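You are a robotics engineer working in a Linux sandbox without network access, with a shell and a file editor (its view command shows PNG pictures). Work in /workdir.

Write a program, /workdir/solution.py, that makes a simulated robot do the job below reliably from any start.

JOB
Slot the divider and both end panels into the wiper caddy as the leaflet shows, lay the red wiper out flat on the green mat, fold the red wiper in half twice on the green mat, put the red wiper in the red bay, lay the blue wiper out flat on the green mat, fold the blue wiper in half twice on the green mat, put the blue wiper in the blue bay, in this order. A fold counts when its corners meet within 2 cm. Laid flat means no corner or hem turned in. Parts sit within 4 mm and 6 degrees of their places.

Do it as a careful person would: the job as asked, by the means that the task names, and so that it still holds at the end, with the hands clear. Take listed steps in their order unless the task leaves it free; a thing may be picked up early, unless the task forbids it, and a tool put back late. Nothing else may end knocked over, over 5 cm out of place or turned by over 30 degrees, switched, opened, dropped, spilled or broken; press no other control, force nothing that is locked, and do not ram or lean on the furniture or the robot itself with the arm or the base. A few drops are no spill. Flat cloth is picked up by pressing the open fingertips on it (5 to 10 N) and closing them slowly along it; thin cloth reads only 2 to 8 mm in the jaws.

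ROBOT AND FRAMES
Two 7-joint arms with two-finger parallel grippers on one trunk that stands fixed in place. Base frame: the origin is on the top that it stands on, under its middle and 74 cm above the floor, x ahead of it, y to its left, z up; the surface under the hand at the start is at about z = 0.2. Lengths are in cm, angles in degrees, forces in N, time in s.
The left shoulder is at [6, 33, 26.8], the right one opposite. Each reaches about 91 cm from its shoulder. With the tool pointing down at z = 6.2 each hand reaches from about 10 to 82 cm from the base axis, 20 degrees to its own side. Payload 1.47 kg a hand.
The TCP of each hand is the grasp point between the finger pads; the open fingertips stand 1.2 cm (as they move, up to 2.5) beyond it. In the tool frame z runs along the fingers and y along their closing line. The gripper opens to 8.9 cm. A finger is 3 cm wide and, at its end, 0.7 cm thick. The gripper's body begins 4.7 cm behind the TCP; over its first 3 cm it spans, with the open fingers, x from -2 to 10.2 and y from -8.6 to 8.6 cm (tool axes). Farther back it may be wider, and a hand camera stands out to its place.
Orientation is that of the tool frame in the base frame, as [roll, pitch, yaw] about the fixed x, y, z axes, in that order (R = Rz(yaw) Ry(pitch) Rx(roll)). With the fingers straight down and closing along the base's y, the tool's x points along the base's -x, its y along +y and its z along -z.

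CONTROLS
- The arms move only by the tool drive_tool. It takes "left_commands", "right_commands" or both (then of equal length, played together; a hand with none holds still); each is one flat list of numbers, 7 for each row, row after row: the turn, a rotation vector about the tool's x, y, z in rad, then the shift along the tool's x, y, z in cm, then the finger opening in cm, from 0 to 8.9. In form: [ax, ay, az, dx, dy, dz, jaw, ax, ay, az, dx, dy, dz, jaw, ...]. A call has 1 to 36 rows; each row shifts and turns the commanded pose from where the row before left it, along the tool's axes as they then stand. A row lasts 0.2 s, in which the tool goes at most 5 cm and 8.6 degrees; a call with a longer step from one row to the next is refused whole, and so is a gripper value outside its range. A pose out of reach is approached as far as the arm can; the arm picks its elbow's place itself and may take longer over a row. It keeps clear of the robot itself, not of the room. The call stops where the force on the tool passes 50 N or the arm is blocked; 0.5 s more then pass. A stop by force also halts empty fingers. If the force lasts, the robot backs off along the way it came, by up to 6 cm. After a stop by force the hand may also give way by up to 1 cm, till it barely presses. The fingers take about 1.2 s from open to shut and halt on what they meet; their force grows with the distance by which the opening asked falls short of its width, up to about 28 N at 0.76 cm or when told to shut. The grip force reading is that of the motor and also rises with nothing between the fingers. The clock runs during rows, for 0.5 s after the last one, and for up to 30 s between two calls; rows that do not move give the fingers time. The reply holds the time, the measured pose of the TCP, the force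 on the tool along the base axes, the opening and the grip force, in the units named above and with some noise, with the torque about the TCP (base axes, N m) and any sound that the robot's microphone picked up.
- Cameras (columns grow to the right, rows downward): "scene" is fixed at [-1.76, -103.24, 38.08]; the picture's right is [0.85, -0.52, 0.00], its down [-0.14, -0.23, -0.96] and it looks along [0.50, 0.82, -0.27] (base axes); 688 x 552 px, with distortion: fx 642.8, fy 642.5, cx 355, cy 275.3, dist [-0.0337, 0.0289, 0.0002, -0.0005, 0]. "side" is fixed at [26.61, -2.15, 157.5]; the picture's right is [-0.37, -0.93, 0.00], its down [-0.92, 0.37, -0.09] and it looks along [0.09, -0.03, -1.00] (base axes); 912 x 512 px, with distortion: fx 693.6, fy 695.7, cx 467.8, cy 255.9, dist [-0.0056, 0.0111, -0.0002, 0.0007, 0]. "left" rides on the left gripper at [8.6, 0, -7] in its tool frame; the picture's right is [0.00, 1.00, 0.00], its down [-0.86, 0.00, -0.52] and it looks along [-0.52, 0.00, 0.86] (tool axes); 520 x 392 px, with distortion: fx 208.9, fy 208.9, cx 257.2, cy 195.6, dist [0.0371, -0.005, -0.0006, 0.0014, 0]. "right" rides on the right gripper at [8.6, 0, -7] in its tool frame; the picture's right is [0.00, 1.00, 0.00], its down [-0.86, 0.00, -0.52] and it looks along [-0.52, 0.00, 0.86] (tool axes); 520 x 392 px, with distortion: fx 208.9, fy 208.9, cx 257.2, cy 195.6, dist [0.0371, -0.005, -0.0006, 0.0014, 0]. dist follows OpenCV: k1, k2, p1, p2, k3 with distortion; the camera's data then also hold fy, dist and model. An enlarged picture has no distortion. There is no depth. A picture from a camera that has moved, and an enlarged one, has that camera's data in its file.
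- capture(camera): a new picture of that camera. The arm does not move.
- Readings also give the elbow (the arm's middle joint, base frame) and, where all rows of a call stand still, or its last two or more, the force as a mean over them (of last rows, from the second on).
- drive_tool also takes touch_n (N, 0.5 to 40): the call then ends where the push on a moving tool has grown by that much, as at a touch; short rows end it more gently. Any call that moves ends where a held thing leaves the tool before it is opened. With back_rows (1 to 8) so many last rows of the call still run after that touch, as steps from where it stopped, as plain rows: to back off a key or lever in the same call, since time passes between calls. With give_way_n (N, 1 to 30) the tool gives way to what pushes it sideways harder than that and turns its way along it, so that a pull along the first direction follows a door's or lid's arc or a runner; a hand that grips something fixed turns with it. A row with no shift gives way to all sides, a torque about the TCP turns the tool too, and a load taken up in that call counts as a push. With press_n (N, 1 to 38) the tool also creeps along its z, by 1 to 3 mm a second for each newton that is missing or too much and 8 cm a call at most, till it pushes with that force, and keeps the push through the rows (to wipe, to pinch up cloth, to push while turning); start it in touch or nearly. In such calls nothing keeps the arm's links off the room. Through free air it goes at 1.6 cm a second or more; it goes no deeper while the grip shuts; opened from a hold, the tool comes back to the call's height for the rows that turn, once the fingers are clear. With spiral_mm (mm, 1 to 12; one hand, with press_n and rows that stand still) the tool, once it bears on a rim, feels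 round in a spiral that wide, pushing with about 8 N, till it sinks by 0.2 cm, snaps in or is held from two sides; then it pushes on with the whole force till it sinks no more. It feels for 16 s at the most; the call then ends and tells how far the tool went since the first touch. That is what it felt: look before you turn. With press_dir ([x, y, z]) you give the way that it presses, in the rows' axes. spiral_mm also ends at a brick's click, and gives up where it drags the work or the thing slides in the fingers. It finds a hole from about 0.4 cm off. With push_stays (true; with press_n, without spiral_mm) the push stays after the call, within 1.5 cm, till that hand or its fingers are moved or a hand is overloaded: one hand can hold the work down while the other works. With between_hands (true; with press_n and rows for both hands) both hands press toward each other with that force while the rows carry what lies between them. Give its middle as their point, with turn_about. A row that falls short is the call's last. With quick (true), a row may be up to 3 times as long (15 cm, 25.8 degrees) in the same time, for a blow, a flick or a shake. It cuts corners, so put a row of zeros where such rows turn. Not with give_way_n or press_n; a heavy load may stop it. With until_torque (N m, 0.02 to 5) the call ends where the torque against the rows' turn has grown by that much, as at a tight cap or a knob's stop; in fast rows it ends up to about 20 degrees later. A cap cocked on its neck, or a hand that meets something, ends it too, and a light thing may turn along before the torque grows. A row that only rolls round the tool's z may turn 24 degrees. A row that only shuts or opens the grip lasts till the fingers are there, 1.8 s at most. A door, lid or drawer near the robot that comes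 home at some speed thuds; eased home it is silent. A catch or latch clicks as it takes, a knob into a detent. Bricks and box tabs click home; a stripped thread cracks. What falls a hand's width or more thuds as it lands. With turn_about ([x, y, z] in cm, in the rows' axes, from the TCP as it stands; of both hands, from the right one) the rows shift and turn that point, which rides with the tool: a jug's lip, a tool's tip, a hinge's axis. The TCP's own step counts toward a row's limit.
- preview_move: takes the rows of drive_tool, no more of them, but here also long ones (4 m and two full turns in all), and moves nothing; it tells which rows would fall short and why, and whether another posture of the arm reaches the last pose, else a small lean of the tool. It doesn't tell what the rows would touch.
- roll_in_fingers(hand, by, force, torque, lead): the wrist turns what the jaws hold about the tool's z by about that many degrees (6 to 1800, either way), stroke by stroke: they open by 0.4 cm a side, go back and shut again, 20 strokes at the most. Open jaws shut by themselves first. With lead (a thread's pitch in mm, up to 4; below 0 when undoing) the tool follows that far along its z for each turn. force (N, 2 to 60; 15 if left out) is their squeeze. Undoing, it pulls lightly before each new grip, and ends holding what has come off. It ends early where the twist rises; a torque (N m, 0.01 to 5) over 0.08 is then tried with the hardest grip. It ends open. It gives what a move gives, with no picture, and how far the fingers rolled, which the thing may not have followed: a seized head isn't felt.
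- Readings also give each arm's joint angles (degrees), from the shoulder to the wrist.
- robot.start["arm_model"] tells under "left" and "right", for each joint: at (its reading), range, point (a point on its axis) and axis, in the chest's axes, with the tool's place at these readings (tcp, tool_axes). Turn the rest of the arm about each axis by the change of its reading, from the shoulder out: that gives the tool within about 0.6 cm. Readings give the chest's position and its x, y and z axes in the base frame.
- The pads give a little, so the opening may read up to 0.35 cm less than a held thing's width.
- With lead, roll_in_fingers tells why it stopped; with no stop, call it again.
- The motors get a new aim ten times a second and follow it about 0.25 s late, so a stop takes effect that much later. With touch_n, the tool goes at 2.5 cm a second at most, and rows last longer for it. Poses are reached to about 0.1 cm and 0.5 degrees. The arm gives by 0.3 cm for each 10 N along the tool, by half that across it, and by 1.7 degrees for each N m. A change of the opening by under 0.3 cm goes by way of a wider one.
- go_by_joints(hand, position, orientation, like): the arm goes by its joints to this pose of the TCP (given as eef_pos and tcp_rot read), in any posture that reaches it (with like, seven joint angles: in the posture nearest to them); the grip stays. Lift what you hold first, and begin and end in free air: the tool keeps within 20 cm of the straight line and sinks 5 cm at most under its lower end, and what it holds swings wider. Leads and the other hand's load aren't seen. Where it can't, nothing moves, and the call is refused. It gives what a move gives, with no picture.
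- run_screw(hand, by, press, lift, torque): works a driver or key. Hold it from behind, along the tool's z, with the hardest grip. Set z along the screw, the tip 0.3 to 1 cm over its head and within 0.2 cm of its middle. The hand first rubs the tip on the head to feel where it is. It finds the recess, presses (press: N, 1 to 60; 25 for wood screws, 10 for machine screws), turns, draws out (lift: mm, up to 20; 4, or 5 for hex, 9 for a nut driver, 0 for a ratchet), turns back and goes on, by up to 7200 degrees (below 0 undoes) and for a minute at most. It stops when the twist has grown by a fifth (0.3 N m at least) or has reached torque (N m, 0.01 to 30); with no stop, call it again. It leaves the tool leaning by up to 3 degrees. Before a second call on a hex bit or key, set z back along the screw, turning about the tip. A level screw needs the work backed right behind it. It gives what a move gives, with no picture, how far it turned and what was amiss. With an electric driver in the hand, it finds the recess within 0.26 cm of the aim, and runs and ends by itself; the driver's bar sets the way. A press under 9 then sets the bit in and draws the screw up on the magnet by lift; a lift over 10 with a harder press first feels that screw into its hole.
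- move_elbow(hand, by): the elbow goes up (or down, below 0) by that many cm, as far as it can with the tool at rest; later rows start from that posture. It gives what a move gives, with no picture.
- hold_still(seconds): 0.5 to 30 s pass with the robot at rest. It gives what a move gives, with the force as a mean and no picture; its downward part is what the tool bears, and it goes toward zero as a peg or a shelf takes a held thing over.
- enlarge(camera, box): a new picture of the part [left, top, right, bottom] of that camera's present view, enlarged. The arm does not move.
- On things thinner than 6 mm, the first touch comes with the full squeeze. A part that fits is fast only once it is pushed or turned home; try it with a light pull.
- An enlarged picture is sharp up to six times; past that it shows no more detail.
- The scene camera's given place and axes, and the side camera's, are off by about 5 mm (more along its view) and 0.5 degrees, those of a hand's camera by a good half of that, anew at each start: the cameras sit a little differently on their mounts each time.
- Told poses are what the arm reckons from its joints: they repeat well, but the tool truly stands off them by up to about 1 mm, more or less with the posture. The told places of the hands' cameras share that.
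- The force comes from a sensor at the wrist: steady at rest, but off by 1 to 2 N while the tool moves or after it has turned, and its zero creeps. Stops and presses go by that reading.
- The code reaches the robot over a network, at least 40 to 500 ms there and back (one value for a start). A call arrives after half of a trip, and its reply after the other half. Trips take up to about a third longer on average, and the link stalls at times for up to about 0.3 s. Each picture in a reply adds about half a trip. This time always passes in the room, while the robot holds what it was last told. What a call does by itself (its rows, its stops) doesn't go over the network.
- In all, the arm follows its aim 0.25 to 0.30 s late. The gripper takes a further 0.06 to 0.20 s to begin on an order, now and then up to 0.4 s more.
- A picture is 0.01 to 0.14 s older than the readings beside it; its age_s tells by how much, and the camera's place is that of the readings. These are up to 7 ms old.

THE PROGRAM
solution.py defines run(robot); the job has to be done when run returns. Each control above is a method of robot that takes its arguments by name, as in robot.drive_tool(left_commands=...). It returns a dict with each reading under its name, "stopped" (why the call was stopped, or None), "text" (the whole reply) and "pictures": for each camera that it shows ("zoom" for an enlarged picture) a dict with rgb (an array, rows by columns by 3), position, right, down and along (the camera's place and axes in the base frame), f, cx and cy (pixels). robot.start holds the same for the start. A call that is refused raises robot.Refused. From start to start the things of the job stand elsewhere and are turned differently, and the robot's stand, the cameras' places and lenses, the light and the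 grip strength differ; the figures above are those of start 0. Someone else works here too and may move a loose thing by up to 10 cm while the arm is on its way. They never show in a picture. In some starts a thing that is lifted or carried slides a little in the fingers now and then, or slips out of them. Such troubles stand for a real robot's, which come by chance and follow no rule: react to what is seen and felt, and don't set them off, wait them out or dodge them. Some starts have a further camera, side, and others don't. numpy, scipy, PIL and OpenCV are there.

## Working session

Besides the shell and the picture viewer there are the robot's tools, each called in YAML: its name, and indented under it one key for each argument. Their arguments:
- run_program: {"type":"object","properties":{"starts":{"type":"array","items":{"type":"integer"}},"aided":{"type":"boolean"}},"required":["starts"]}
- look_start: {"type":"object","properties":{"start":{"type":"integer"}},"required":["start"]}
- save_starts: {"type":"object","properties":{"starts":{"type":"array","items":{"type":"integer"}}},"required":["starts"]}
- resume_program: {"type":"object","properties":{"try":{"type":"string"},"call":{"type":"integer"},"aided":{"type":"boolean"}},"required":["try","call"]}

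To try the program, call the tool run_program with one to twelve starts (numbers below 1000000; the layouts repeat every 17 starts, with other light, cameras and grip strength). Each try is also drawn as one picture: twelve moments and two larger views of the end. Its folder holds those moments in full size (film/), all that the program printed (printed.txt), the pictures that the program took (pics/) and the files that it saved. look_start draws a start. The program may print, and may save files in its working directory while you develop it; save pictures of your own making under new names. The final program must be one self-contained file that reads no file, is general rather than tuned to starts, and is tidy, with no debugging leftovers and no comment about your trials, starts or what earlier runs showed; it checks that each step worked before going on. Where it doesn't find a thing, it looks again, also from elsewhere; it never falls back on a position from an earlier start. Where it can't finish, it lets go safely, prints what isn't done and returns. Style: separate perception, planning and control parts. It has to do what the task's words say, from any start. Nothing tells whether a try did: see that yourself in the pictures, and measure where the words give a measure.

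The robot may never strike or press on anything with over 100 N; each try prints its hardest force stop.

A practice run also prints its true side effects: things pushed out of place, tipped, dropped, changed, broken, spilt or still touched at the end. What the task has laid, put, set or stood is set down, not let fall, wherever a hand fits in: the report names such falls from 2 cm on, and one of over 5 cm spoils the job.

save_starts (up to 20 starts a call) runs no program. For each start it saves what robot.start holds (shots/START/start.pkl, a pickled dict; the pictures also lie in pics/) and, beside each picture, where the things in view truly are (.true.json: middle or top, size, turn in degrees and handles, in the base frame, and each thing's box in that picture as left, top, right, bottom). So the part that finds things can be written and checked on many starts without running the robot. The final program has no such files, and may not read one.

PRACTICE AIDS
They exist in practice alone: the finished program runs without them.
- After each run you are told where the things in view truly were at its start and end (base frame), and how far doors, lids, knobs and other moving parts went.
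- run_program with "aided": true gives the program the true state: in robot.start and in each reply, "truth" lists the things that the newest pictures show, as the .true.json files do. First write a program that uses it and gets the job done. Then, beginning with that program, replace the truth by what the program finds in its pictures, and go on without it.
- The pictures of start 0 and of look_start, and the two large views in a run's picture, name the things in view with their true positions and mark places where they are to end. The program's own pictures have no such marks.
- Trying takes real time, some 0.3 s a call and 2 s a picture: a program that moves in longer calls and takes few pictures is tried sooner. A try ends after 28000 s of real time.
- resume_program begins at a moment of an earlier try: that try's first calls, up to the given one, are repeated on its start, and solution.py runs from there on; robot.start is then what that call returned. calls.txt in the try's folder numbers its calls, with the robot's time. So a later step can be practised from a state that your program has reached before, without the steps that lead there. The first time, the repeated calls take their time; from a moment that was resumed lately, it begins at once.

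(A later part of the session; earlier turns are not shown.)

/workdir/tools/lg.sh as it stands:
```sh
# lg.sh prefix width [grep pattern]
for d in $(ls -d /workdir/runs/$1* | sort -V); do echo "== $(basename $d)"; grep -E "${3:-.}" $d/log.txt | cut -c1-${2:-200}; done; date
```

```bash
cd /workdir && sh tools/lg.sh 027 150 "plan_ins|inspect|slot_panel|is_seated|TROUBLE|Trouble|Error|!|look_over" | awk '/^==/{print; p=1; next} /flatten|draw_out/{p=0} {print}' | grep -v "preview" | cut -c1-150 | awk '/^==/{n=0; s=$2} {n++; if (s ~ /start(1|3|5|6|14)$/ && n<48) print}'
```

```text
== 027_start1
  46.4   look_over_mat [21.3, 48.6] 0.1 room 14.6 spot [35.8, 25.9] [('divider', 0.67, [33.4, 17.5]), ('end panel', 0.67, [39.8, 22.0]), ('end panel',
  50.8   plan_insertion right (0, 0, 0.0) pick [33.4, 17.5, 4.7, -90.1] place [41.5, -5.7, 4.1, -89.9]
  57.0   inspect #8 right 0.63 err [-0.1, -0.11] 0.1 yaw -90
  65.3   TROUBLE in insert the fingers met something at a panel
  70.4   is_seated #9 False score 0.11 off [0.26, -0.33] 2.8 caddy [41.49, -5.92] -0.0 TRUE ([41.5, -6.0, 3.0], -90.0) ([33.5, 17.5, 2.7], -90.0, 0)
  80.1   look_over_mat [21.3, 49.0] -0.0 room 14.6 spot [35.8, 25.9] [('end panel', 0.71, [39.7, 22.0]), ('divider', 0.66, [33.4, 17.6]), ('end panel'
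  80.1   plan_insertion right (180, 0, 0.0) pick [33.4, 17.6, 4.7, -89.9] place [41.5, -6.1, 4.1, -90.0]
  84.9   inspect #12 right 0.64 err [-0.12, -0.09] 0.1 yaw -90
  92.9   TROUBLE in insert the fingers met something at a panel
  98.2   is_seated #13 False score 0.11 off [-0.15, -0.38] -2.1 caddy [41.51, -5.97] 0.1 TRUE ([41.5, -6.0, 3.0], -90.0) ([33.5, 17.5, 2.7], -90.0, 0)
 107.8   look_over_mat [21.3, 48.9] 0.1 room 14.6 spot [35.9, 25.8] [('end panel', 0.71, [39.8, 22.0]), ('divider', 0.66, [33.4, 17.7]), ('end panel',
 107.8   plan_insertion right (180, 0, 0.0) pick [33.4, 17.7, 4.7, -90.0] place [41.5, -5.8, 4.1, -89.9]
 112.8   inspect #16 right 0.62 err [-0.11, -0.11] 0.1 yaw -90
 120.9   TROUBLE in insert the fingers met something at a panel
 126.1   is_seated #17 False score 0.12 off [0.03, -0.37] 1.4 caddy [41.51, -5.95] -0.0 TRUE ([41.5, -6.0, 3.0], -90.0) ([33.5, 17.5, 2.7], -90.0, 0)
 136.0   look_over_mat [21.3, 49.0] -0.0 room 14.6 spot [35.9, 25.9] [('end panel', 0.7, [39.8, 22.1]), ('divider', 0.66, [33.4, 17.7]), ('end panel',
 136.0   plan_insertion right (0, 0, 0.0) pick [33.4, 17.7, 4.7, -89.8] place [41.5, -6.1, 4.1, -90.0]
 141.2   inspect #20 right 0.63 err [-0.13, -0.08] 0.1 yaw -90
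 149.2   TROUBLE in insert the fingers met something at a panel
 154.3   is_seated #21 False score 0.11 off [0.25, -0.52] 2.8 caddy [41.47, -5.93] 0.1 TRUE ([41.5, -6.0, 3.0], -90.0) ([33.5, 17.5, 2.7], -90.0, 0)
 164.0   look_over_mat [21.2, 49.0] 0.1 room 14.6 spot [35.9, 25.9] [('end panel', 0.7, [39.8, 22.0]), ('end panel', 0.66, [24.4, 17.4]), ('divider', 
 164.0   plan_insertion right (180, 0, 0.0) pick [33.4, 17.7, 4.7, -89.8] place [41.5, -5.7, 4.1, -89.9]
 168.6   inspect #24 right 0.63 err [-0.1, -0.1] 0.2 yaw -90
 176.7   TROUBLE in insert the fingers met something at a panel
 181.9   is_seated #25 False score 0.11 off [-0.34, -0.33] -1.1 caddy [41.51, -5.94] 0.2 TRUE ([41.5, -6.0, 3.0], -90.0) ([33.5, 17.5, 2.7], -90.0, 0)
 191.7   look_over_mat [21.3, 48.9] -0.1 room 14.6 spot [35.8, 26.0] [('end panel', 0.71, [39.8, 22.0]), ('end panel', 0.67, [24.4, 17.3]), ('divider'
 191.7   plan_insertion right (0, 0, 0.0) pick [33.4, 17.7, 4.7, -89.9] place [41.5, -6.1, 4.1, -89.8]
 196.4   inspect #28 right 0.62 err [-0.09, -0.07] 0.1 yaw -90
 204.5   TROUBLE in insert the fingers met something at a panel
 209.6   is_seated #29 False score 0.12 off [0.03, -0.37] 1.2 caddy [41.49, -5.96] 0.1 TRUE ([41.5, -6.0, 3.0], -90.0) ([33.5, 17.5, 2.7], -90.0, 0)
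    job.survey(); job.assemble(); job.look_over_mat()
    raise Trouble(f"a {kind} is not in its slot")
<run_path>.Trouble: a divider is not in its slot
== 027_start3
  25.3   look_over_mat [21.0, 18.8] 0.2 room 15.9 spot [37.0, 0.0] [('divider', 0.7, [32.4, -12.4]), ('end panel', 0.69, [46.2, -8.8]), ('end panel', 
  25.3   plan_insertion right (0, 0, 0.0) pick [32.4, -12.4, 4.7, -107.9] place [41.5, -35.6, 4.1, -89.8]
  29.7   inspect #7 right 0.68 err [-0.12, -0.18] 0.2 yaw -108
  52.2   slot_panel False 3.1
  62.2   TROUBLE in insert the divider does not go into its slot
  66.4   is_seated #8 False score 0.12 off [-0.03, -0.48] -1.8 caddy [41.47, -35.83] 0.2 TRUE ([41.5, -36.0, 3.0], -90.0) ([32.4, -12.6, 2.7], -108.0,
  75.0   look_over_mat [21.0, 19.0] 0.2 room 15.9 spot [37.1, 0.0] [('end panel', 0.7, [46.2, -8.8]), ('divider', 0.69, [32.3, -12.3]), ('end panel', 
  75.0   plan_insertion right (0, 0, 0.0) pick [32.3, -12.3, 4.7, -107.4] place [41.5, -36.0, 4.1, -89.8]
  79.2   inspect #11 right 0.68 err [-0.18, -0.11] 0.6 yaw -107
 100.5   slot_panel False 3.36
 100.5       ! stopped in row 10 (right hand): the held thing left the tool; the commanded pose is now the measured one
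 103.1   TROUBLE in insert stopped in row 10 (right hand): the held thing left the tool; the commanded pose is now the measured one
 109.2   is_seated #12 False score 0.23 off [0.06, -0.35] -1.6 caddy [41.44, -35.88] 0.2 TRUE ([41.5, -36.0, 3.0], -90.0) ([40.0, -34.5, 5.9], -91.0, 
 117.9   look_over_mat [21.0, 18.9] 0.2 room 15.9 spot [37.0, 0.0] [('end panel', 0.71, [46.2, -8.8]), ('end panel', 0.45, [15.0, -17.1]), ('divider',
 128.6   look_over_mat [21.0, 18.9] 0.2 room 15.9 spot [37.0, 0.0] [('end panel', 0.63, [46.2, -8.8]), ('end panel', 0.53, [14.9, -17.1])]
 139.2   look_over_mat [21.1, 18.9] 0.1 room 15.9 spot [37.1, 0.0] [('end panel', 0.7, [46.2, -8.8]), ('end panel', 0.44, [15.0, -17.2])]
 150.1   look_over_mat [21.0, 18.9] 0.2 room 15.9 spot [37.0, 0.0] [('end panel', 0.67, [46.1, -8.9]), ('end panel', 0.61, [14.7, -17.1]), ('divider',
 150.1   TROUBLE in insert no standing divider was found
 155.7   is_seated #21 False score 0.23 off [0.03, -0.72] -1.8 caddy [41.45, -35.86] 0.2 TRUE ([41.5, -36.0, 3.0], -90.0) ([40.0, -34.5, 5.9], -91.0, 
 164.5   look_over_mat [21.0, 19.0] 0.2 room 15.9 spot [37.0, 0.0] [('end panel', 0.71, [46.2, -8.8]), ('end panel', 0.46, [14.9, -17.0]), ('divider',
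 175.2   look_over_mat [21.0, 19.0] 0.2 room 15.9 spot [37.0, 0.0] [('end panel', 0.63, [46.2, -8.8]), ('end panel', 0.53, [14.9, -17.1])]
 186.0   look_over_mat [21.2, 19.0] -0.1 room 15.9 spot [37.1, -0.0] [('end panel', 0.71, [46.3, -8.8]), ('end panel', 0.46, [15.0, -17.1])]
 196.8   look_over_mat [21.0, 18.8] 0.2 room 15.9 spot [37.0, 0.0] [('end panel', 0.66, [46.1, -8.8]), ('end panel', 0.61, [14.7, -17.1]), ('divider',
 196.8   TROUBLE in insert no standing divider was found
 203.1   is_seated #30 False score 0.23 off [0.04, -0.26] -1.8 caddy [41.47, -35.88] 0.2 TRUE ([41.5, -36.0, 3.0], -90.0) ([40.0, -34.5, 5.9], -91.0, 
 211.8   look_over_mat [21.0, 18.9] 0.2 room 15.9 spot [37.1, 0.0] [('end panel', 0.71, [46.2, -8.8]), ('end panel', 0.46, [15.0, -17.0])]
 222.5   look_over_mat [21.0, 18.9] 0.2 room 15.9 spot [37.0, 0.0] [('end panel', 0.63, [46.2, -8.8]), ('end panel', 0.54, [14.9, -17.0])]
 233.2   look_over_mat [21.0, 18.9] 0.2 room 15.9 spot [37.0, 0.0] [('end panel', 0.71, [46.2, -8.8]), ('end panel', 0.47, [15.0, -17.1])]
 243.8   look_over_mat [21.0, 18.9] 0.2 room 15.9 spot [37.0, 0.0] [('end panel', 0.67, [46.1, -8.8]), ('end panel', 0.61, [14.7, -17.2]), ('divider',
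 243.8   TROUBLE in insert no standing divider was found
 249.7   is_seated #39 False score 0.23 off [0.06, -0.3] -1.5 caddy [41.45, -35.86] 0.2 TRUE ([41.5, -36.0, 3.0], -90.0) ([40.0, -34.5, 5.9], -91.0, 2
 258.3   look_over_mat [21.0, 19.0] 0.2 room 15.9 spot [37.0, 0.0] [('end panel', 0.7, [46.2, -8.8]), ('end panel', 0.46, [14.9, -17.0])]
 269.1   look_over_mat [21.0, 19.0] 0.2 room 16.0 spot [37.1, 0.0] [('end panel', 0.63, [46.2, -8.8]), ('end panel', 0.53, [14.9, -17.1])]
 279.7   look_over_mat [21.2, 19.0] -0.1 room 15.9 spot [37.1, -0.0] [('end panel', 0.71, [46.2, -8.8]), ('end panel', 0.47, [15.0, -17.0])]
 290.6   look_over_mat [21.0, 19.0] 0.2 room 16.0 spot [37.1, 0.0] [('end panel', 0.66, [46.1, -8.8]), ('end panel', 0.61, [14.7, -17.1]), ('end panel
 290.6   TROUBLE in insert no standing divider was found
 296.9   is_seated #48 False score 0.24 off [0.03, -0.74] -1.8 caddy [41.46, -35.86] 0.3 TRUE ([41.5, -36.0, 3.0], -90.0) ([40.0, -34.5, 5.9], -91.0, 
    job.survey(); job.assemble(); job.look_over_mat()
    raise Trouble(f"a {kind} is not in its slot")
<run_path>.Trouble: a divider is not in its slot
== 027_start5
  37.8   look_over_mat [21.4, 23.7] 0.1 room 15.6 spot [37.0, 0.8] [('end panel', 0.67, [28.4, -9.8]), ('divider', 0.62, [46.5, -6.3]), ('end panel', 
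  43.1   plan_insertion right (180, 0, 0.0) pick [46.5, -6.3, 4.7, -92.8] place [41.5, -30.7, 4.1, -89.9]
  48.4   inspect #8 right 0.51 err [-0.1, 0.14] 0.4 yaw -93
  73.3   slot_panel False 1.54
  84.5   TROUBLE in insert the divider does not go into its slot
  90.6   is_seated #9 False score 0.11 off [0.04, -0.52] 1.5 caddy [41.44, -30.98] 0.1 TRUE ([41.5, -31.0, 3.0], -90.0) ([46.6, -6.0, 2.7], 88.0, 0)
 103.8   look_over_mat [21.1, 23.9] 0.1 room 15.6 spot [36.8, 0.8] [('end panel', 0.72, [28.3, -9.9]), ('divider', 0.67, [46.2, -6.0]), ('end panel', 
 109.0   plan_insertion right (0, 0, 0.0) pick [46.2, -6.0, 4.7, -92.4] place [41.4, -31.2, 4.1, -89.9]
 114.5   inspect #12 right 0.65 err [-0.12, 0.18] -0.2 yaw -92
 135.2   slot_panel False 3.27
 145.8   TROUBLE in insert the divider does not go into its slot
 150.6   is_seated #13 False score 0.11 off [-0.27, -0.57] -0.4 caddy [41.48, -30.99] 0.0 TRUE ([41.5, -31.0, 3.0], -90.0) ([46.5, -6.2, 2.7], 88.0, 0
 163.4   look_over_mat [21.0, 23.9] 0.4 room 15.7 spot [36.9, 0.9] [('end panel', 0.72, [28.3, -9.8]), ('divider', 0.67, [46.2, -6.0]), ('end panel', 
 168.2   plan_insertion right (0, 0, 0.0) pick [46.2, -6.0, 4.7, -92.3] place [41.5, -30.8, 4.1, -90.0]
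 173.7   inspect #16 right 0.67 err [-0.02, 0.11] 0.0 yaw -92
 193.8   slot_panel False 3.5
 205.1   TROUBLE in insert the divider does not go into its slot
 210.5   is_seated #17 False score 0.13 off [-0.2, -0.33] -0.2 caddy [41.5, -30.97] 0.1 TRUE ([41.5, -31.0, 3.0], -90.0) ([46.3, -6.0, 2.7], 88.0, 0)
 224.4   look_over_mat [21.2, 23.9] 0.1 room 15.7 spot [36.9, 0.8] [('end panel', 0.71, [28.3, -9.9]), ('divider', 0.67, [46.1, -5.9]), ('end panel', 
 229.4   plan_insertion right (0, 0, 0.0) pick [46.1, -5.9, 4.7, -92.1] place [41.5, -31.2, 4.1, -89.9]
 235.0   inspect #20 right 0.64 err [0.0, 0.08] 0.5 yaw -92
 256.4   slot_panel True -0.07
 262.6   is_seated #21 True score 0.60 off [-0.19, -0.11] -0.0 caddy [41.5, -30.97] 0.1 TRUE ([41.5, -31.0, 3.0], -90.0) ([41.4, -31.1, 3.1], 90.0, 0)
 262.6   plan_insertion right (180, 0, 0.0) pick [37.8, -8.1, 6.7, -243.1] place [59.3, -30.7, 6.1, -269.9]
 266.9   inspect #22 right 0.56 err [0.03, -0.17] -0.1 yaw -243
 294.1   slot_panel True -0.21
 300.1   is_seated #23 True score 0.57 off [-0.12, 0.1] -0.2 caddy [41.48, -30.97] 0.1 TRUE ([41.5, -31.0, 3.0], -90.0) ([59.3, -30.8, 4.9], -90.0, 0)
 300.1   plan_insertion right (0, 0, 0.0) pick [28.3, -9.9, 6.7, -83.7] place [23.7, -30.8, 6.1, -89.9]
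 304.7   inspect #24 right 0.59 err [0.03, 0.13] 0.2 yaw -84
 329.8   slot_panel False 1.34
 339.9   TROUBLE in insert the end panel does not go into its slot
 343.8   is_seated #25 False score 0.18 off [0.49, -0.9] -0.2 caddy [41.51, -30.9] 0.1 TRUE ([41.5, -31.0, 3.0], -90.0) ([28.4, -10.1, 4.5], 96.0, 0)
 357.0   look_over_mat [21.2, 24.0] 0.1 room 15.7 spot [37.0, 0.9] [('end panel', 0.71, [28.3, -10.0])]
 362.0   plan_insertion right (0, 0, 0.0) pick [28.3, -10.0, 6.7, -83.4] place [23.7, -31.1, 6.1, -89.9]
 366.5   inspect #28 right 0.66 err [0.04, 0.08] 0.4 yaw -83
 386.8   slot_panel False 3.06
 396.9   TROUBLE in insert the end panel does not go into its slot
 400.8   is_seated #29 False score 0.19 off [0.54, -1.05] 0.8 caddy [41.5, -30.92] 0.1 TRUE ([41.5, -31.0, 3.0], -90.0) ([28.3, -10.4, 4.5], 97.0, 0)
 414.2   look_over_mat [21.1, 23.9] 0.3 room 15.7 spot [36.9, 0.9] [('end panel', 0.71, [28.1, -10.3])]
 419.0   plan_insertion right (0, 0, 0.0) pick [28.1, -10.3, 6.7, -83.2] place [23.7, -30.7, 6.1, -89.9]
 423.5   inspect #32 right 0.64 err [0.05, 0.14] -0.4 yaw -83
 443.3   slot_panel False 2.67
 453.4   TROUBLE in insert the end panel does not go into its slot
 457.2   is_seated #33 False score 0.17 off [0.54, -0.9] -0.4 caddy [41.49, -30.89] 0.1 TRUE ([41.5, -31.0, 3.0], -90.0) ([28.2, -10.3, 4.5], 96.0, 0)
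 470.5   look_over_mat [21.1, 24.0] 0.3 room 15.7 spot [36.9, 0.9] [('end panel', 0.72, [28.0, -10.2])]
 475.6   plan_insertion right (0, 0, 0.0) pick [28.0, -10.2, 6.7, -83.5] place [23.7, -31.1, 6.1, -89.9]
== 027_start6
  40.8   look_over_mat [16.3, 43.8] 0.0 room 15.1 spot [31.4, 20.9] [('end panel', 0.66, [39.3, 19.6]), ('end panel', 0.6, [9.4, 13.5]), ('divider', 0
  44.8   plan_insertion right (180, 0, 0.0) pick [26.5, 11.4, 4.7, -61.7] place [36.5, -10.7, 4.1, -90.0]
  50.4   inspect #8 right 0.61 err [-0.04, -0.07] 0.5 yaw -62
  74.1   slot_panel False 3.12
  83.4   TROUBLE in insert the divider does not go into its slot
  87.5   is_seated #9 False score 0.12 off [-0.27, -0.26] -0.7 caddy [36.52, -10.9] 0.1 TRUE ([36.5, -11.0, 3.0], -90.0) ([26.4, 11.6, 2.7], -61.0, 0)
  95.7   look_over_mat [16.2, 43.8] 0.1 room 15.1 spot [31.3, 20.9] [('end panel', 0.71, [39.4, 19.5]), ('end panel', 0.61, [9.4, 13.6]), ('end panel'
 106.2   look_over_mat [16.2, 43.8] 0.1 room 15.0 spot [31.3, 20.9] [('divider', 0.7, [26.3, 11.7]), ('end panel', 0.69, [39.3, 19.5]), ('end panel', 
 106.2   plan_insertion right (180, 0, 0.0) pick [26.3, 11.7, 4.7, -61.3] place [36.5, -11.1, 4.1, -89.9]
 111.9   inspect #14 right 0.66 err [-0.11, -0.05] -0.1 yaw -61
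 131.5   slot_panel True -0.1
 138.1   is_seated #15 True score 0.60 off [0.02, -0.11] 0.0 caddy [36.5, -10.91] 0.1 TRUE ([36.5, -11.0, 3.0], -90.0) ([36.6, -11.1, 3.1], -90.0, 0)
 138.1   plan_insertion right (0, 12, 0.0) pick [39.3, 19.5, 6.7, -97.5] place [54.3, -10.7, 6.1, -89.9]
 141.9   inspect #16 right 0.69 err [-0.06, -0.14] -0.2 yaw -98
 162.5   slot_panel True 0.1
 167.9   is_seated #17 True score 0.58 off [-0.05, 0.11] 0.4 caddy [36.5, -10.85] 0.0 TRUE ([36.5, -11.0, 3.0], -90.0) ([54.3, -10.9, 4.9], -90.0, 0)
 172.4   plan_insertion left (180, 0, 0.0) pick [9.4, 13.5, 6.7, 180.3] place [18.7, -10.7, 6.1, 90.0]
 179.2   inspect #18 left 0.58 err [0.06, 0.02] 0.3 yaw 180
 205.1   slot_panel False 2.26
 216.8   TROUBLE in insert the end panel does not go into its slot
 220.5   is_seated #19 False score 0.17 off [0.51, -0.86] -0.1 caddy [36.47, -10.84] -0.2 TRUE ([36.5, -11.0, 3.0], -90.0) ([9.2, 13.7, 4.4], 1.0, 1)
 231.9   look_over_mat [16.1, 43.9] 0.2 room 15.1 spot [31.3, 21.1] [('end panel', 0.57, [9.4, 13.8])]
 231.9   plan_insertion right (0, 0, 0.0) pick [9.4, 13.8, 6.7, -178.8] place [18.7, -11.0, 6.1, -90.2]
 235.7   inspect #22 right 0.56 err [0.12, -0.03] 0.2 yaw -179
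 243.2       ! stopped in row 8 (right hand): the held thing left the tool; the commanded pose is now the measured one
 245.2   TROUBLE in slot_panel stopped in row 8 (right hand): the held thing left the tool; the commanded pose is now the measured one
 245.2   TROUBLE in insert stopped in row 8 (right hand): the held thing left the tool; the commanded pose is now the measured one
 252.3   is_seated #23 False score 0.18 off [0.54, -0.85] -0.2 caddy [36.47, -10.85] -0.0 TRUE ([36.5, -11.0, 3.0], -90.0) ([9.2, 13.9, 4.4], 2.0, 1)
 260.5   look_over_mat [16.3, 43.8] -0.0 room 15.1 spot [31.3, 20.9] [('end panel', 0.59, [9.4, 14.0]), ('end panel', 0.34, [16.9, 58.5]), ('divider',
 260.5   plan_insertion right (0, 0, 0.0) pick [9.4, 14.0, 6.7, -178.0] place [18.7, -10.7, 6.1, -90.0]
 264.6   inspect #26 right 0.57 err [0.08, 0.01] -0.6 yaw -178
 285.1   slot_panel False 1.06
 296.7   TROUBLE in insert the end panel does not go into its slot
 301.2   is_seated #27 False score 0.18 off [0.56, -0.83] 0.2 caddy [36.48, -10.84] -0.2 TRUE ([36.5, -10.9, 3.0], -90.0) ([9.3, 14.3, 4.4], 1.0, 1)
 309.8   look_over_mat [16.2, 43.7] 0.1 room 15.1 spot [31.3, 21.1] [('end panel', 0.58, [9.5, 14.5]), ('end panel', 0.34, [16.8, 58.0])]
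 309.8   plan_insertion right (0, 0, 0.0) pick [9.5, 14.5, 6.7, -178.4] place [18.7, -11.0, 6.1, -90.2]
 314.1   inspect #30 right 0.56 err [0.1, 0.04] 0.4 yaw -178
 321.6       ! stopped in row 7 (right hand): the held thing left the tool; the commanded pose is now the measured one
 323.6   TROUBLE in slot_panel stopped in row 7 (right hand): the held thing left the tool; the commanded pose is now the measured one
 323.6   TROUBLE in insert stopped in row 7 (right hand): the held thing left the tool; the commanded pose is now the measured one
 330.4   is_seated #31 False score 0.18 off [0.54, -1.05] 0.3 caddy [36.5, -10.8] -0.1 TRUE ([36.5, -10.9, 3.0], -90.0) ([9.3, 14.4, 4.4], 2.0, 1)
 338.7   look_over_mat [16.4, 43.9] -0.1 room 15.0 spot [31.4, 21.0] [('end panel', 0.58, [9.5, 14.6]), ('end panel', 0.34, [16.8, 58.7])]
 338.7   plan_insertion right (0, 0, 0.0) pick [9.5, 14.6, 6.7, -178.3] place [18.7, -10.6, 6.1, -90.1]
 342.8   inspect #34 right 0.55 err [0.05, -0.03] -0.5 yaw -178
 362.1   slot_panel False 3.07
 373.3   TROUBLE in insert the end panel does not go into its slot
== 027_start14
  33.4   look_over_mat [21.7, 8.9] -0.4 room 16.2 spot [37.7, -6.5] [('end panel', 0.62, [48.0, -15.7]), ('divider', 0.57, [34.5, -25.1]), ('end panel
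  38.8   plan_insertion right (0, 0, 0.0) pick [34.5, -25.1, 4.7, -99.4] place [41.7, -45.8, 4.1, -90.3]
  43.0   inspect #8 right 0.57 err [0.23, -0.1] -0.6 yaw -99
  66.0   slot_panel False 3.24
  66.0       ! stopped in row 15 (right hand): the held thing left the tool; the commanded pose is now the measured one
  69.5   TROUBLE in insert stopped in row 15 (right hand): the held thing left the tool; the commanded pose is now the measured one
  76.2   is_seated #9 False score 0.11 off [-0.01, -0.46] 1.5 caddy [41.83, -46.01] -0.3 TRUE ([41.5, -46.0, 3.0], -90.0) ([37.2, -33.2, 6.6], 80.0, 2
  84.9   look_over_mat [21.5, 9.0] 0.0 room 16.2 spot [37.7, -6.3] [('end panel', 0.66, [48.1, -15.6]), ('end panel', 0.61, [20.7, -15.9]), ('end pane
  96.0   look_over_mat [21.6, 9.0] -0.3 room 12.2 spot [33.6, -6.4] [('end panel', 0.61, [20.8, -15.9]), ('divider', 0.32, [-0.4, -0.4]), ('divider', 
 106.8   look_over_mat [21.8, 8.8] -0.3 room 16.1 spot [37.8, -6.6] [('end panel', 0.69, [48.1, -15.6]), ('end panel', 0.59, [20.9, -16.0]), ('divider
 118.2   look_over_mat [21.6, 9.0] -0.3 room 12.2 spot [33.7, -6.3] [('divider', 0.64, [20.8, -15.9]), ('divider', 0.45, [39.0, -35.1]), ('divider', 0
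 118.2   plan_insertion right (180, 0, 0.0) pick [20.8, -15.9, 4.7, -152.7] place [41.8, -46.2, 4.1, -90.3]
 123.5   inspect #18 right 0.68 err [14.08, 19.17] -52.7 yaw -153
 140.8   slot_panel False 6.72
 150.9   TROUBLE in insert the divider does not go into its slot
 155.7   is_seated #19 False score 0.10 off [0.15, 0.26] 0.0 caddy [41.85, -46.02] -0.4 TRUE ([41.5, -46.0, 3.0], -90.0) ([43.5, -30.1, 4.1], 98.0, 98
 164.5   look_over_mat [21.7, 9.0] -0.4 room 12.1 spot [33.7, -6.4] [('end panel', 0.64, [20.6, -16.2]), ('end panel', 0.31, [40.4, -29.0])]
 175.2   look_over_mat [21.7, 9.0] -0.4 room 12.1 spot [33.7, -6.4] [('end panel', 0.58, [20.6, -16.1]), ('divider', 0.31, [24.2, 19.3])]
 185.9   look_over_mat [21.6, 8.8] -0.0 room 16.1 spot [37.7, -6.4] [('end panel', 0.7, [48.1, -15.7]), ('end panel', 0.6, [20.7, -16.2]), ('end panel
 197.3   look_over_mat [21.4, 9.0] -0.0 room 12.2 spot [33.6, -6.2] [('divider', 0.64, [20.6, -16.2]), ('end panel', 0.32, [43.2, -29.1])]
 197.3   plan_insertion right (0, 0, 0.0) pick [20.6, -16.2, 4.7, -152.0] place [41.9, -45.8, 4.1, -90.4]
 202.4   inspect #28 right 0.70 err [16.91, 20.73] -70.2 yaw -152
 227.1   slot_panel True -0.02
 232.9   is_seated #29 True score 0.61 off [-0.03, 0.11] 0.9 caddy [41.86, -46.07] -0.3 TRUE ([41.5, -46.0, 3.0], -90.0) ([43.5, -30.1, 4.1], 98.0, 98
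 241.7   look_over_mat [21.5, 9.1] 0.1 room 12.1 spot [33.7, -6.1] [('end panel', 0.31, [40.5, -29.0])]
 252.4   look_over_mat [21.6, 8.9] -0.3 room 12.2 spot [33.7, -6.4] [('divider', 0.32, [24.2, 19.0])]
 263.0   look_over_mat [21.8, 8.7] -0.3 room 16.1 spot [37.8, -6.6] [('end panel', 0.7, [48.2, -15.6]), ('end panel', 0.36, [51.0, -18.6]), ('end pane
 263.0   plan_insertion right (180, 0, 0.0) pick [48.2, -15.6, 6.7, -280.5] place [59.7, -46.0, 6.1, -270.3]
 267.6   inspect #36 right 0.66 err [-0.01, 0.35] -0.6 yaw -280
 289.8   slot_panel False 3.2
 299.3   TROUBLE in insert the end panel does not go into its slot
 302.3   is_seated #37 False score 0.13 off [-0.88, 1.1] 2.5 caddy [41.74, -46.02] -0.2 TRUE ([41.5, -46.0, 3.0], -90.0) ([41.6, -45.9, 4.9], 90.0, 0)
 311.2   look_over_mat [21.7, 8.9] -0.1 room 12.0 spot [33.7, -6.3] [('end panel', 0.33, [41.3, -32.3])]
 322.2   look_over_mat [21.5, 8.9] -0.2 room 12.3 spot [33.8, -6.3] [('divider', 0.32, [25.1, 22.5])]
 332.9   look_over_mat [21.7, 8.7] -0.2 room 12.1 spot [33.8, -6.6] [('divider', 0.31, [57.1, 30.9])]
 343.8   look_over_mat [21.5, 8.9] -0.2 room 12.3 spot [33.8, -6.3] [('end panel', 0.32, [43.8, -30.8])]
 343.8   TROUBLE in insert no standing end panel was found
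 349.8   is_seated #46 False score 0.09 off [0.42, 0.64] -3.7 caddy [41.8, -46.02] -0.1 TRUE ([41.5, -46.0, 3.0], -90.0) ([41.6, -45.9, 4.9], 90.0, 0)
 358.9   look_over_mat [21.7, 8.6] -0.1 room 12.0 spot [33.6, -6.6] [('end panel', 0.31, [41.3, -32.3])]
 369.8   look_over_mat [21.5, 8.8] -0.1 room 12.3 spot [33.8, -6.4] [('divider', 0.32, [-0.3, -0.5]), ('divider', 0.31, [24.2, 19.1])]
 380.3   look_over_mat [21.7, 8.7] -0.1 room 12.1 spot [33.7, -6.6] [('divider', 0.32, [56.7, 31.2])]
 391.6   look_over_mat [21.5, 8.9] -0.1 room 12.3 spot [33.8, -6.4] [('end panel', 0.33, [43.3, -29.2])]
 391.6   TROUBLE in insert no standing end panel was found
 397.5   is_seated #55 False score 0.09 off [0.12, 0.81] -2.0 caddy [41.8, -46.04] -0.2 TRUE ([41.5, -46.0, 3.0], -90.0) ([41.6, -45.9, 4.9], 90.0, 0)
 406.6   look_over_mat [21.5, 8.9] -0.2 room 12.1 spot [33.6, -6.4] [('end panel', 0.32, [41.3, -32.4]), ('divider', 0.3, [22.1, 27.2])]
 417.9   look_over_mat [21.5, 8.8] -0.2 room 12.3 spot [33.8, -6.4] [('divider', 0.33, [-0.3, -0.4]), ('divider', 0.31, [24.9, 21.8])]
```

```bash
cd /workdir; ls; wc -l src/*.py exp/f2.py; cat tools/lg.sh tools/mk.sh
```

```text
exp
old
pics
runs
shots
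solution.py
src
start0
tools
v
  136 src/a_head.py
  191 src/b_view.py
  183 src/c_things.py
  172 src/d_cloth.py
  359 src/e_plan.py
  205 src/f_rig.py
  359 src/g_job.py
  164 src/x_base.py
  102 src/z_dev.py
   58 exp/f2.py
 1929 total
# lg.sh prefix width [grep pattern]
for d in $(ls -d /workdir/runs/$1* | sort -V); do echo "== $(basename $d)"; grep -E "${3:-.}" $d/log.txt | cut -c1-${2:-200}; done; date
cd /workdir; cat src/[a-h]_*.py src/z_dev.py exp/$1.py > solution.py; cat src/[a-h]_*.py > /tmp/m.py; python -c "
import ast,sys; ast.parse(open('solution.py').read()); sys.path.insert(0,'/tmp'); import m; print('ok')"; date
```

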